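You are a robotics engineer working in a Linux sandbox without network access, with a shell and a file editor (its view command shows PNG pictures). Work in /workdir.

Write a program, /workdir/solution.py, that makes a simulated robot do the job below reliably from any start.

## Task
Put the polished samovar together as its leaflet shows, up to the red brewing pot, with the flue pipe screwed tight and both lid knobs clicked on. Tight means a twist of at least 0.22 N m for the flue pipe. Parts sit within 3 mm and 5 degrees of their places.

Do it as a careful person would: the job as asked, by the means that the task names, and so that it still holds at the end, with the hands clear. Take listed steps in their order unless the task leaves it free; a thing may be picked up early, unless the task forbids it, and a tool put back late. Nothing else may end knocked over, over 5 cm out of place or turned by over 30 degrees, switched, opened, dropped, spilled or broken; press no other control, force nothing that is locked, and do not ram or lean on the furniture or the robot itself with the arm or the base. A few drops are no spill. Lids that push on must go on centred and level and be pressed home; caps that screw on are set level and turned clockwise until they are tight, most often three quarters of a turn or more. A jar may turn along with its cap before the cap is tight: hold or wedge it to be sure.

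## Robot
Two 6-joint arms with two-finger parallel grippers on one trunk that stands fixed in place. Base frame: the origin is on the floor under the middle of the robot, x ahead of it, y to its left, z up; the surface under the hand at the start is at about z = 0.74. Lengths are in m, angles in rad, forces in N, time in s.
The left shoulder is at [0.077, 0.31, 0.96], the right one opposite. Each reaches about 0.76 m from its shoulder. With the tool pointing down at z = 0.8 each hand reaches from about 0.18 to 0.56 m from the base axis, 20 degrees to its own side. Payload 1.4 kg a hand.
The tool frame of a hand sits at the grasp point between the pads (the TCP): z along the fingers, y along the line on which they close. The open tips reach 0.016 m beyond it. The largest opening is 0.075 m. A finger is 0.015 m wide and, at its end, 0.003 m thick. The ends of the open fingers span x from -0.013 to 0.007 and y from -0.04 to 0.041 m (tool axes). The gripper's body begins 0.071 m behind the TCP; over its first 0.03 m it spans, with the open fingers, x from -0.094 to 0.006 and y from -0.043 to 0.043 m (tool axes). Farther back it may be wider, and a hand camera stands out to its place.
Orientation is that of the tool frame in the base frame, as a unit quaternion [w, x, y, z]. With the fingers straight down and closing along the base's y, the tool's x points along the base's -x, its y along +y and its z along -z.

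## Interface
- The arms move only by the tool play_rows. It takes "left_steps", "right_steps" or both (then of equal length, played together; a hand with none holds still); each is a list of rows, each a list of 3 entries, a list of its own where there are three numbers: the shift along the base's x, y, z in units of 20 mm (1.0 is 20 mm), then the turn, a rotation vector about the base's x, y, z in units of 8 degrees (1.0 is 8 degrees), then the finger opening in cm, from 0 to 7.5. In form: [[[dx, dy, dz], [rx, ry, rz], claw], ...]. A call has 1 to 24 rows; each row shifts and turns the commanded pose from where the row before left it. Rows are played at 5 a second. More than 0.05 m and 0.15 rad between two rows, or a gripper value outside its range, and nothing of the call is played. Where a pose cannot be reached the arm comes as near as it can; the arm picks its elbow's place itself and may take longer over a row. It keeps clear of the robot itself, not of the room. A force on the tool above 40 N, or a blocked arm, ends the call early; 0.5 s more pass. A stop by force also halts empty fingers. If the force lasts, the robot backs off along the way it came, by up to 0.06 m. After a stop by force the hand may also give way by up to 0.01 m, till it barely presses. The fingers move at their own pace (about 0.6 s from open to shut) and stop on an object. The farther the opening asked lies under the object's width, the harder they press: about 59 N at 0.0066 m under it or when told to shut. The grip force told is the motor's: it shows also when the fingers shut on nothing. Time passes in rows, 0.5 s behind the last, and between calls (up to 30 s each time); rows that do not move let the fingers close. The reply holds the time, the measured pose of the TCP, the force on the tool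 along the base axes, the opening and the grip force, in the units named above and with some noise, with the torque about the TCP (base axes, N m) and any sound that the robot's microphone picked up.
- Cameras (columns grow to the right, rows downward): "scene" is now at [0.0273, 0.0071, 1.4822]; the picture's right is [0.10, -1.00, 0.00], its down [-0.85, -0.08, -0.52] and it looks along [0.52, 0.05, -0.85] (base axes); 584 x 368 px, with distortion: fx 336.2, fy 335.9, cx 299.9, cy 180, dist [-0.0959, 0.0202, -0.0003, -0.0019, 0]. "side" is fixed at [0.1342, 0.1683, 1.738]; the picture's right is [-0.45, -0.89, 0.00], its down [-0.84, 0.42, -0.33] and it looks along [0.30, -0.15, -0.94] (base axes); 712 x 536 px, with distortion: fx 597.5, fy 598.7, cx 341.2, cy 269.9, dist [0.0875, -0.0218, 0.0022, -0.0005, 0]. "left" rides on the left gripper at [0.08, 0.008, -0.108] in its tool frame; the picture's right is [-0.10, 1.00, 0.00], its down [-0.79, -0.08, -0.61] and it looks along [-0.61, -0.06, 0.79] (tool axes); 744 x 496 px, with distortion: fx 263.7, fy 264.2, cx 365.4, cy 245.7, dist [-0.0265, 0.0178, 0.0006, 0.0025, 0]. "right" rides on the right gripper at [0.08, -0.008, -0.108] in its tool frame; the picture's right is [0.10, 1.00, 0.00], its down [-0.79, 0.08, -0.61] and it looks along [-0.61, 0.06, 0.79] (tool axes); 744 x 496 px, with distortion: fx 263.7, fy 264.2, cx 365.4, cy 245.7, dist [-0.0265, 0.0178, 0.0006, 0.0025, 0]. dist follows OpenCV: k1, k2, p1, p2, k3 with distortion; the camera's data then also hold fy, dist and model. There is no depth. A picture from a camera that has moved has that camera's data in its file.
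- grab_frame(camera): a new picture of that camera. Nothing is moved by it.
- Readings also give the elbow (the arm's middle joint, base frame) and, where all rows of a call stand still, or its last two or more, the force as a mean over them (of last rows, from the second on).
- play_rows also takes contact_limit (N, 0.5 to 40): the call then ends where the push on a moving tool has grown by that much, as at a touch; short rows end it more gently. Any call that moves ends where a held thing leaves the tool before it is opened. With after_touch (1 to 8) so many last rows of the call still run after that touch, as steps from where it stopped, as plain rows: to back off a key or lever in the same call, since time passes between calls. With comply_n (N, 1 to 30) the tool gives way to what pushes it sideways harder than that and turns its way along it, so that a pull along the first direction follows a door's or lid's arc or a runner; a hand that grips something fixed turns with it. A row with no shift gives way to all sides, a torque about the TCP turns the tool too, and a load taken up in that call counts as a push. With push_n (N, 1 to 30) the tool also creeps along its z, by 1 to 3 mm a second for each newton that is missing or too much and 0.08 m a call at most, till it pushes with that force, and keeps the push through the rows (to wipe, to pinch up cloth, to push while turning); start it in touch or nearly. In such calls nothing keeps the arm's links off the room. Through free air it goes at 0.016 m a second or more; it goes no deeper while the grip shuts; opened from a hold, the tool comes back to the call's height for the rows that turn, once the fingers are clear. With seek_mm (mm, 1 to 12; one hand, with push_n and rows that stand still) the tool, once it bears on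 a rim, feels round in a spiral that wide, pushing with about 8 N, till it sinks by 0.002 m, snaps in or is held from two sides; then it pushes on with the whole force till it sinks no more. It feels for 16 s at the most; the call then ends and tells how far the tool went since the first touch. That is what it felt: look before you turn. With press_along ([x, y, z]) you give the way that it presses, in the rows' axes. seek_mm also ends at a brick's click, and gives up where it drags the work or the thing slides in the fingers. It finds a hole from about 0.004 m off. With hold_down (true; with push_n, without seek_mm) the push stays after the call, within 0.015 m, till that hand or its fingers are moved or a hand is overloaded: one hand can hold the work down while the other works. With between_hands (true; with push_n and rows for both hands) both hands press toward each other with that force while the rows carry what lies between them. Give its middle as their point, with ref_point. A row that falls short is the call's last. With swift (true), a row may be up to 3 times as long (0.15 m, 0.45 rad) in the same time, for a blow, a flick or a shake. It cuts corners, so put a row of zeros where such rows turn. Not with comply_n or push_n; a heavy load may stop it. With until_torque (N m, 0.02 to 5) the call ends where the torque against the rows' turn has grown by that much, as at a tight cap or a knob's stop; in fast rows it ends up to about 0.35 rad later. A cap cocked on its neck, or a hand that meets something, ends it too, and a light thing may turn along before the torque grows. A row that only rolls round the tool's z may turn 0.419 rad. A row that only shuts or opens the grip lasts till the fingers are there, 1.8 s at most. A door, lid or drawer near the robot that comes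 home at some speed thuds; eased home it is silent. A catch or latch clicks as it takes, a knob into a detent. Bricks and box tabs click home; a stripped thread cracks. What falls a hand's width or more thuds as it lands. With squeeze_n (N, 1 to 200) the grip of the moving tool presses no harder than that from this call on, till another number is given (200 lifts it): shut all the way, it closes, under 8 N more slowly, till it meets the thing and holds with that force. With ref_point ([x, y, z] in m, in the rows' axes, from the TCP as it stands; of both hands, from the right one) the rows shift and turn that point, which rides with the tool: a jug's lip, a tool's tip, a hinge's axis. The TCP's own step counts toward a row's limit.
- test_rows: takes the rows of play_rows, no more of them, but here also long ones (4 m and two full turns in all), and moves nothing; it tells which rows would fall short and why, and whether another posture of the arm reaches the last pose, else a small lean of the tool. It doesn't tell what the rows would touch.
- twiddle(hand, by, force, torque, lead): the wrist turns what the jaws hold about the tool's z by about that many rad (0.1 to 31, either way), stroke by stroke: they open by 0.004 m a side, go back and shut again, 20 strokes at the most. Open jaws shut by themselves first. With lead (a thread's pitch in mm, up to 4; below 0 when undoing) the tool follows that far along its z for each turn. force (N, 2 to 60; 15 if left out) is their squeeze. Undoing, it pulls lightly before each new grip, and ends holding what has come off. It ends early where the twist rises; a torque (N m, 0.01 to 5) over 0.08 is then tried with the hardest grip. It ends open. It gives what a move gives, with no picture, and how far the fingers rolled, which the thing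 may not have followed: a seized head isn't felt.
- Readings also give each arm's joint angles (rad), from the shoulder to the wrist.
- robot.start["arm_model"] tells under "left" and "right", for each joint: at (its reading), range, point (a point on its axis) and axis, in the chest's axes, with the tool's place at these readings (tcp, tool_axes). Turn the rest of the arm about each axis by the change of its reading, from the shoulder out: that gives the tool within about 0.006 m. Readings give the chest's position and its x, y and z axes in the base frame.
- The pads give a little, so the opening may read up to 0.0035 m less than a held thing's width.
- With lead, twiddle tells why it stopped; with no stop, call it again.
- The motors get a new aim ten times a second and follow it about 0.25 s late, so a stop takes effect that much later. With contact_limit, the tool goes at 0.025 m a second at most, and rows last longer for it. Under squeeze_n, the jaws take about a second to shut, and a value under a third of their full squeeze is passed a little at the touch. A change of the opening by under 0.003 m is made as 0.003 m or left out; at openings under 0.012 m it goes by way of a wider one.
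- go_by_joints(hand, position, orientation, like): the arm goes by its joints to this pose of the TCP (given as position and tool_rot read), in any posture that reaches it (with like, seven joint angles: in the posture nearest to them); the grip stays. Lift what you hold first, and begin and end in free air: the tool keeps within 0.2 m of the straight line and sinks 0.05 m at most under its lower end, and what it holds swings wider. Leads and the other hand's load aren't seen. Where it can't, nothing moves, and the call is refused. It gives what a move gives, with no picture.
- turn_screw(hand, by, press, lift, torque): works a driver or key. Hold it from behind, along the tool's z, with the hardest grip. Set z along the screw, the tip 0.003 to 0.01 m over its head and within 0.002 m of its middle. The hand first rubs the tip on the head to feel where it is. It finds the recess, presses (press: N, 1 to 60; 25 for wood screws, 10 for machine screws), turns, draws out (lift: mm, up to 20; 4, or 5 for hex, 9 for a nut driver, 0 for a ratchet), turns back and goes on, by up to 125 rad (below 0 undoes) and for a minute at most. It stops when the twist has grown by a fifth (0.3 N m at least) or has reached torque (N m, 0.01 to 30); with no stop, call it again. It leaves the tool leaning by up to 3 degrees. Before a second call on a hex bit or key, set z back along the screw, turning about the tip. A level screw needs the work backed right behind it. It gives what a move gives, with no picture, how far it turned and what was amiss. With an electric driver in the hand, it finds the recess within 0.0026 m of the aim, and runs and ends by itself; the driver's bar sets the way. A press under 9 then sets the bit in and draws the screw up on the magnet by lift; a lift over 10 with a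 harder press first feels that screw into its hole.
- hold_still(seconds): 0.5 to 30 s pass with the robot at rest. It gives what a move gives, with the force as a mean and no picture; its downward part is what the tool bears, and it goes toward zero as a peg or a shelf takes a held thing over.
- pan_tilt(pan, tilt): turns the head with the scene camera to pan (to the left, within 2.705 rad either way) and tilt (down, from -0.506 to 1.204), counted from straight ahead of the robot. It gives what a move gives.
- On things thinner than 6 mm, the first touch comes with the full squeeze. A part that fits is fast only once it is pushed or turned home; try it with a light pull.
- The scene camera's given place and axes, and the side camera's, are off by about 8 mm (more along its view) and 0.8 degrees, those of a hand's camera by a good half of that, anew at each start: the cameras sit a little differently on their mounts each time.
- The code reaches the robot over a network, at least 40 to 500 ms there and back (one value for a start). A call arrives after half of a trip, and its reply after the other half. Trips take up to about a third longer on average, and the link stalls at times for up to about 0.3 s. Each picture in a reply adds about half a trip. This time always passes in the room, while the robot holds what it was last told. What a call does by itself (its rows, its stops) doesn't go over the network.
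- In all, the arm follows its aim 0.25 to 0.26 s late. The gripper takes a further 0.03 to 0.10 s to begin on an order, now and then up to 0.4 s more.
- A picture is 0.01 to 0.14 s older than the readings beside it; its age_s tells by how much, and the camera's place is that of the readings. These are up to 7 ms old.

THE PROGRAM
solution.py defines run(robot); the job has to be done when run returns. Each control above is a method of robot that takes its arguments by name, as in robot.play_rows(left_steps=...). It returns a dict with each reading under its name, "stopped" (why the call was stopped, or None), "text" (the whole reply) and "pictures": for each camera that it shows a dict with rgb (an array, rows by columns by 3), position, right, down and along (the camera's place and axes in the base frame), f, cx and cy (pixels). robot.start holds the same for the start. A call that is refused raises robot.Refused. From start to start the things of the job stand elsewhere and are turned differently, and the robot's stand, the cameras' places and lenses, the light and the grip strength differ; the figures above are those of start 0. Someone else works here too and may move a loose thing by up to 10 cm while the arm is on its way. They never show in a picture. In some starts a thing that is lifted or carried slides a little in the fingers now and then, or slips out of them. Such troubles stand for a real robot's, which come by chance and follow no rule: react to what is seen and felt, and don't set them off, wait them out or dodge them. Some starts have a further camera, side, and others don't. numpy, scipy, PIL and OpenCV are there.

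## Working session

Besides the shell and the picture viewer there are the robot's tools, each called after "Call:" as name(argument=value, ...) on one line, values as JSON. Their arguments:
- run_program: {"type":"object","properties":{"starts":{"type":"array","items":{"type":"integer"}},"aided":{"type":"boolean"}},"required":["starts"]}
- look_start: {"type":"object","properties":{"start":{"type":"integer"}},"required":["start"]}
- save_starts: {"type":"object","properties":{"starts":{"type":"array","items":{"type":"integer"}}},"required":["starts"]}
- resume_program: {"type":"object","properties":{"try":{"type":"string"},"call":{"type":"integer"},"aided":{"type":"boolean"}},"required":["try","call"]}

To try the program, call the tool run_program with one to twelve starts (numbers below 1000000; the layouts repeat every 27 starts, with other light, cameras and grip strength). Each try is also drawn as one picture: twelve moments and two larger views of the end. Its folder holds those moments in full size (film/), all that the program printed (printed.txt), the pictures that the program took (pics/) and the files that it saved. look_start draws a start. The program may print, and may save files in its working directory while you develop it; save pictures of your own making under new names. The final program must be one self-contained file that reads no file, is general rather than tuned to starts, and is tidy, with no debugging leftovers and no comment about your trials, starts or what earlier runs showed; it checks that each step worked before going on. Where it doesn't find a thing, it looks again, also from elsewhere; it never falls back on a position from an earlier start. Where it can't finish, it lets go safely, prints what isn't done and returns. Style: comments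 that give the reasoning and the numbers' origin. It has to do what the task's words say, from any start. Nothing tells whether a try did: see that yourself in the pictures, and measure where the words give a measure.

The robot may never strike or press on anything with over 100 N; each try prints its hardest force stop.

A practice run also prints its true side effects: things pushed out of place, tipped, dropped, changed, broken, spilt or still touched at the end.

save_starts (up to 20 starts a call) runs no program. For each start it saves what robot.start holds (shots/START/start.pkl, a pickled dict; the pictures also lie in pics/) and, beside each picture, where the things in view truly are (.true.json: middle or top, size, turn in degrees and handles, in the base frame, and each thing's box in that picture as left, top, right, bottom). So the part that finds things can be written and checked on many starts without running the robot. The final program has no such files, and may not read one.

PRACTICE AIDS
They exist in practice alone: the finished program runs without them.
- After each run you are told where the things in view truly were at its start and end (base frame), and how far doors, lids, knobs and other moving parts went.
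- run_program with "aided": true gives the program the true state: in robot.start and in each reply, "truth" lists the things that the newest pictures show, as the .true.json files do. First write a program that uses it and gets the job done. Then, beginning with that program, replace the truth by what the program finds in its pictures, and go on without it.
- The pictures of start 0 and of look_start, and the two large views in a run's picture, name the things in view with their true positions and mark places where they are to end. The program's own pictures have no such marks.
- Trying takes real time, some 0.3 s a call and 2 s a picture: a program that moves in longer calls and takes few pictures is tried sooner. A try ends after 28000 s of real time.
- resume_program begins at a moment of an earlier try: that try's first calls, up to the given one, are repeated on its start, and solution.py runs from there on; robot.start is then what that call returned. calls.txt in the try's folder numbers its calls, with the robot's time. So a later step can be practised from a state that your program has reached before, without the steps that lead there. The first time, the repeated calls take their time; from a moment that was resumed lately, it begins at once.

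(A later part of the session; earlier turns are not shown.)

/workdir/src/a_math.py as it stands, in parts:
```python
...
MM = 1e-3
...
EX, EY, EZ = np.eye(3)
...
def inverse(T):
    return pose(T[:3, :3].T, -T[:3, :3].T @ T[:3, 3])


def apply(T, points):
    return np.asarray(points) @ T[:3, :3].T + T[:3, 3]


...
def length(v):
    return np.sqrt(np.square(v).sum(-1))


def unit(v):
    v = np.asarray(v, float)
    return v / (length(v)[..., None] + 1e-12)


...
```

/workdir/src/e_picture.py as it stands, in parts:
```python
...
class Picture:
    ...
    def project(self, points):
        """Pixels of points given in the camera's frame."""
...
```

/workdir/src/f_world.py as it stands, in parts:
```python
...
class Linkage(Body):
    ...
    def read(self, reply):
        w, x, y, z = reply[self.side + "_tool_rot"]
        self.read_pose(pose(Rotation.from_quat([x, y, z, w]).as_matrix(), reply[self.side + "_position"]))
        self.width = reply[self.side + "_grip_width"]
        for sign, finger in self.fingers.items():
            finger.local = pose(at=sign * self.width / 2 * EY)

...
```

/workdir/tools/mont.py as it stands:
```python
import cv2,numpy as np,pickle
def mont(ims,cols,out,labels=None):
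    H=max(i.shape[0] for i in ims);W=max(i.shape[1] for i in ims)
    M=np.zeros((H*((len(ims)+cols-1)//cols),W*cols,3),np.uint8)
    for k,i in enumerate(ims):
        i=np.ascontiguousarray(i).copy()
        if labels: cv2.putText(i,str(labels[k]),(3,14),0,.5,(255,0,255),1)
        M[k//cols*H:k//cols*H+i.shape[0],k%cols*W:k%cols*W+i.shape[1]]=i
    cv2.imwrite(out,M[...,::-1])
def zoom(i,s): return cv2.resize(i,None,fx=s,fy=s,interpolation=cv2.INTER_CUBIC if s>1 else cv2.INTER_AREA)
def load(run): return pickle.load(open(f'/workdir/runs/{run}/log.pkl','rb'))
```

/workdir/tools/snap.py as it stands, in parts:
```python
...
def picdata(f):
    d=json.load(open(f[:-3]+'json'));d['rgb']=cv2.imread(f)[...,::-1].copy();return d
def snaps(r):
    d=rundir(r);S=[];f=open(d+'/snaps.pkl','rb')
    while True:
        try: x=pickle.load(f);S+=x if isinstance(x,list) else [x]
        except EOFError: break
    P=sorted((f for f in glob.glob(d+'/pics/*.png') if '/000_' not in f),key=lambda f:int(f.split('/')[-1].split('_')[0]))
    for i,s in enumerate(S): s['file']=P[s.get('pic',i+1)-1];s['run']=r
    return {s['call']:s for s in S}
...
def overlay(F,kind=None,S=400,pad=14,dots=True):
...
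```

View /workdir/tmp/a.png

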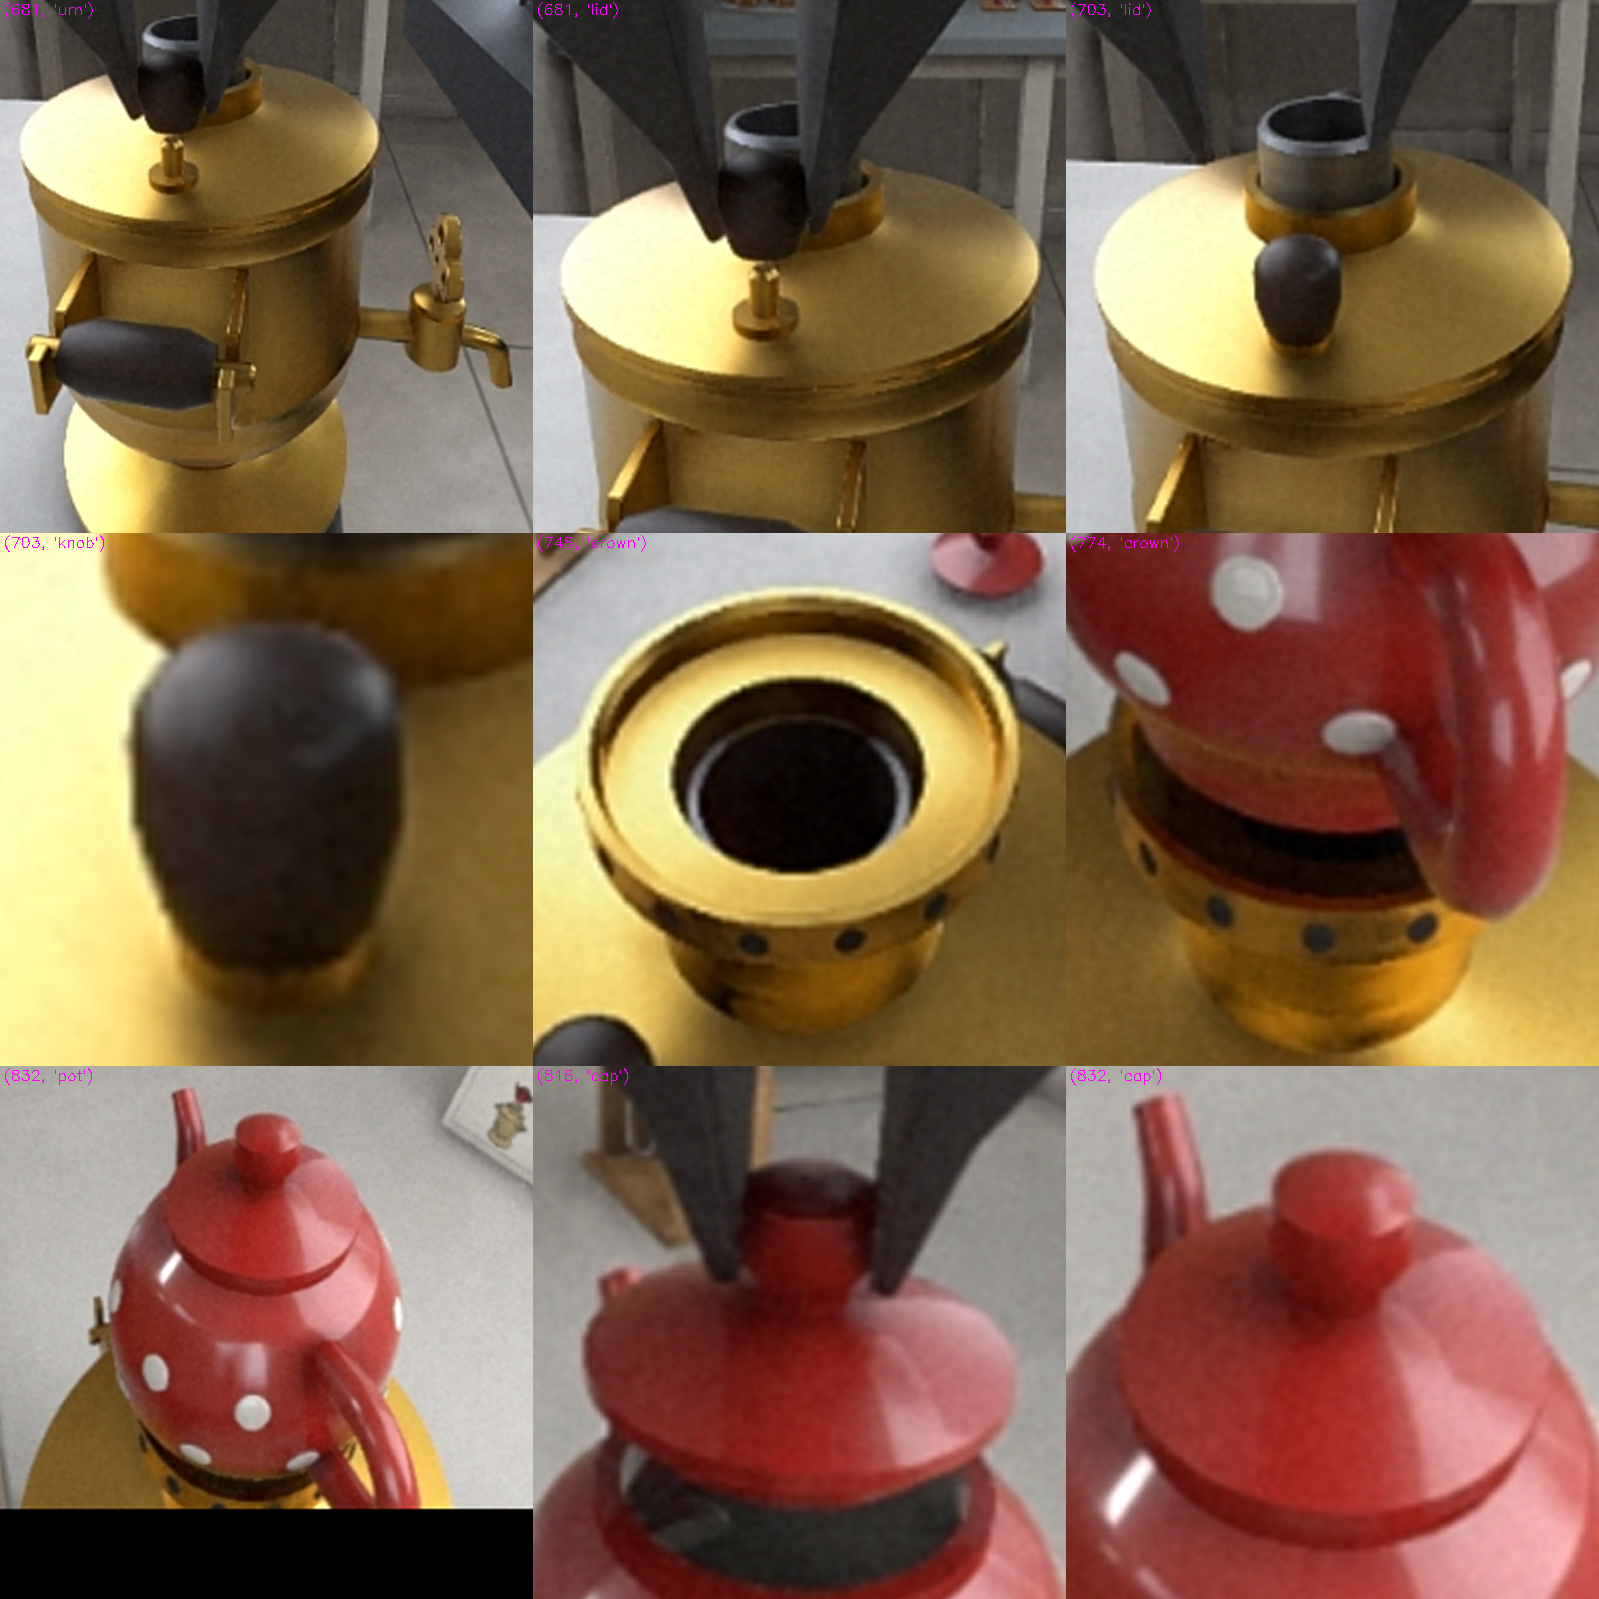

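```bash
cd /workdir && python tools/snap.py 12 "[(39,'foot'),(88,'foot'),(113,'foot'),(179,'urn'),(195,'pipe'),(212,'pipe'),(463,'handle'),(510,'handle'),(516,'key'),(703,'key'),(756,'pot'),(795,'pot')]" 400 10 0
```

```text
(no output)
```

View /workdir/tmp/a.png

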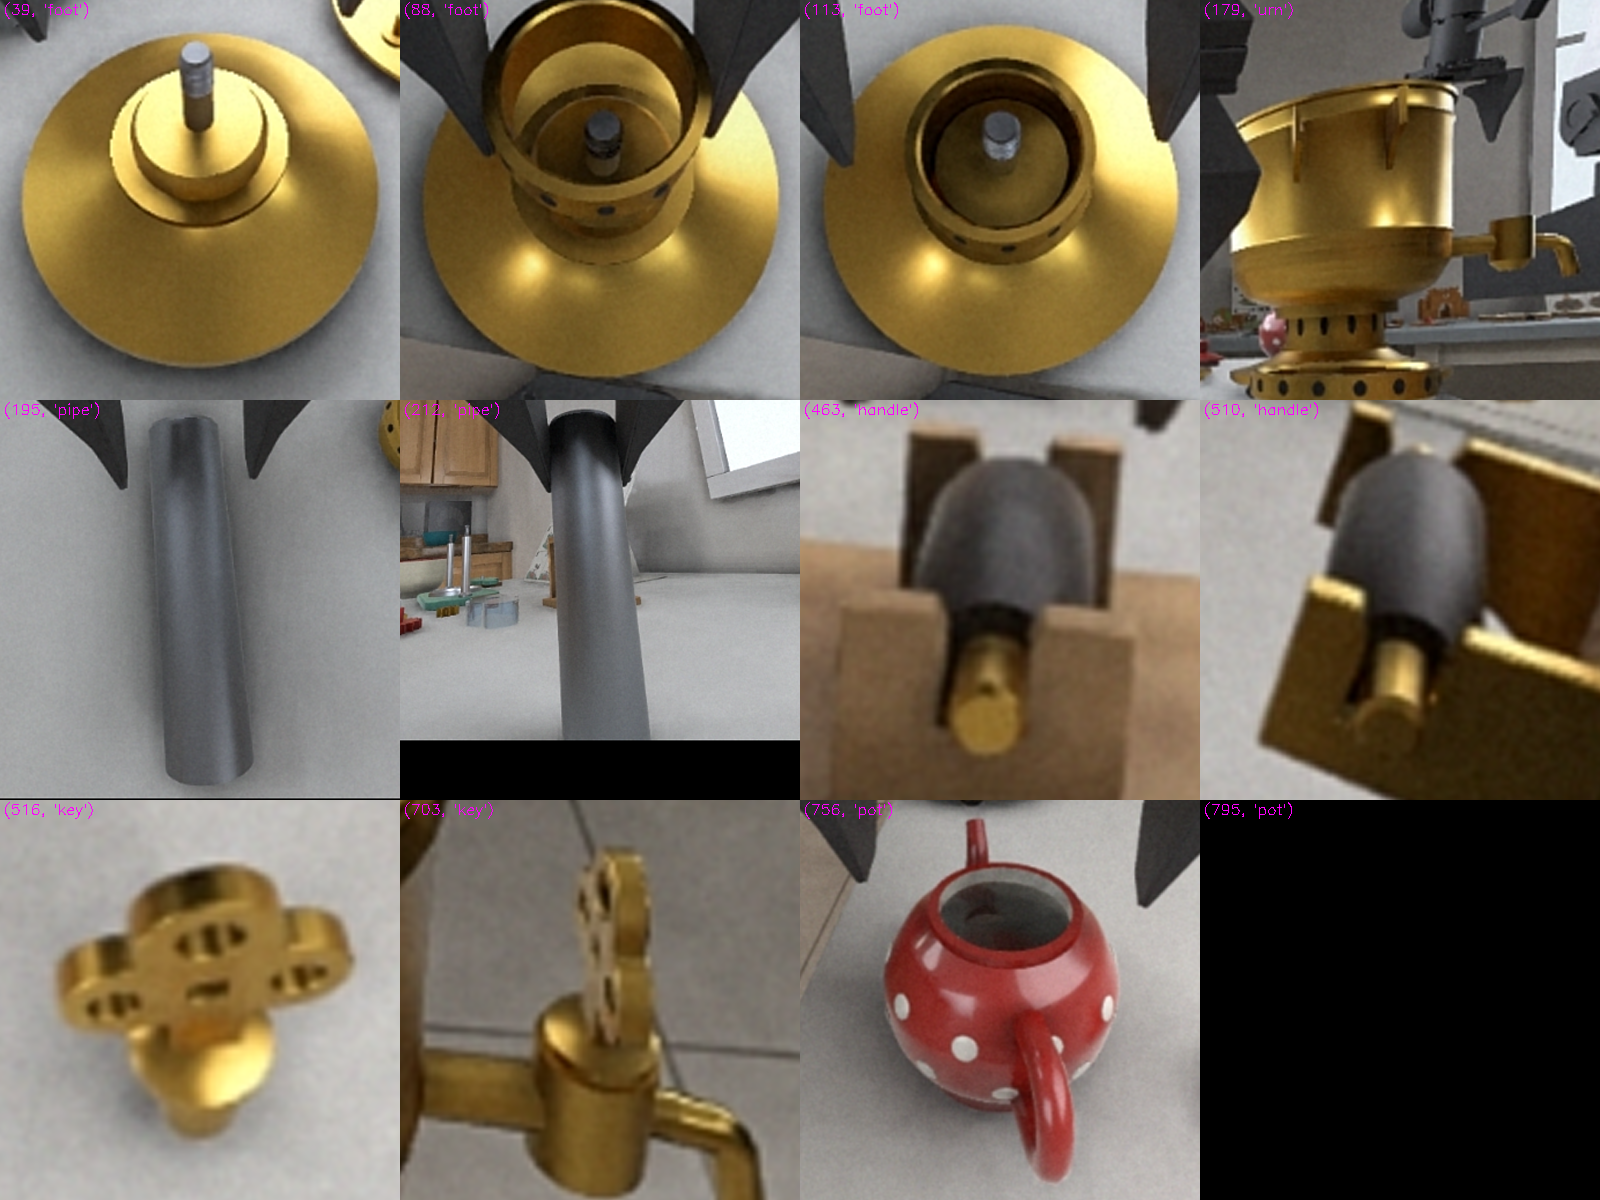

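```bash
cd /workdir && cat > tmp/v.py <<'E'
__name__='x';exec(open('/workdir/tools/snap.py').read())
S=snaps(12)
def gridview(F,kind,rs,zs,scale=7):
    # resample the picture on the plane through the axis, facing the camera
    data=picdata(F['file']);pic=Picture(data);T=min((t for t in F['things'] if t[0]==kind),key=lambda t:length(t[1][:3,3]-F['tool'][:3,3]))[1]
    e=apply(inverse(T),F['cam'][:3,3]);u=unit(np.cross(EZ,e));print(kind,e*1e3)
    r,z=np.meshgrid(np.arange(rs[0],rs[1],1/scale),np.arange(zs[1],zs[0],-1/scale))
    im=cv2.remap(data['rgb'],pic.project(apply(inverse(F['cam'])@T,(r[...,None]*u+z[...,None]*EZ)*MM)).astype('f4'),None,cv2.INTER_CUBIC)
    for a in range(rs[0],rs[1],10):
        for b in range(zs[0],zs[1],10):
            p=((a-rs[0])*scale,(zs[1]-b)*scale);cv2.drawMarker(im,p,(0,255,255),0,5)
            if a==rs[0]: cv2.putText(im,str(b),p,0,.4,(0,255,255))
            if b==zs[0]: cv2.putText(im,str(a),(p[0],p[1]-3),0,.4,(0,255,255))
    return im
mont([gridview(S[179],'foot',(-70,70),(-10,170),6),overlay(S[179],'urn',760,25)],2,'tmp/a.png')
E
python tmp/v.py
```

```text
foot [-407.1   33.2   47.9]
```

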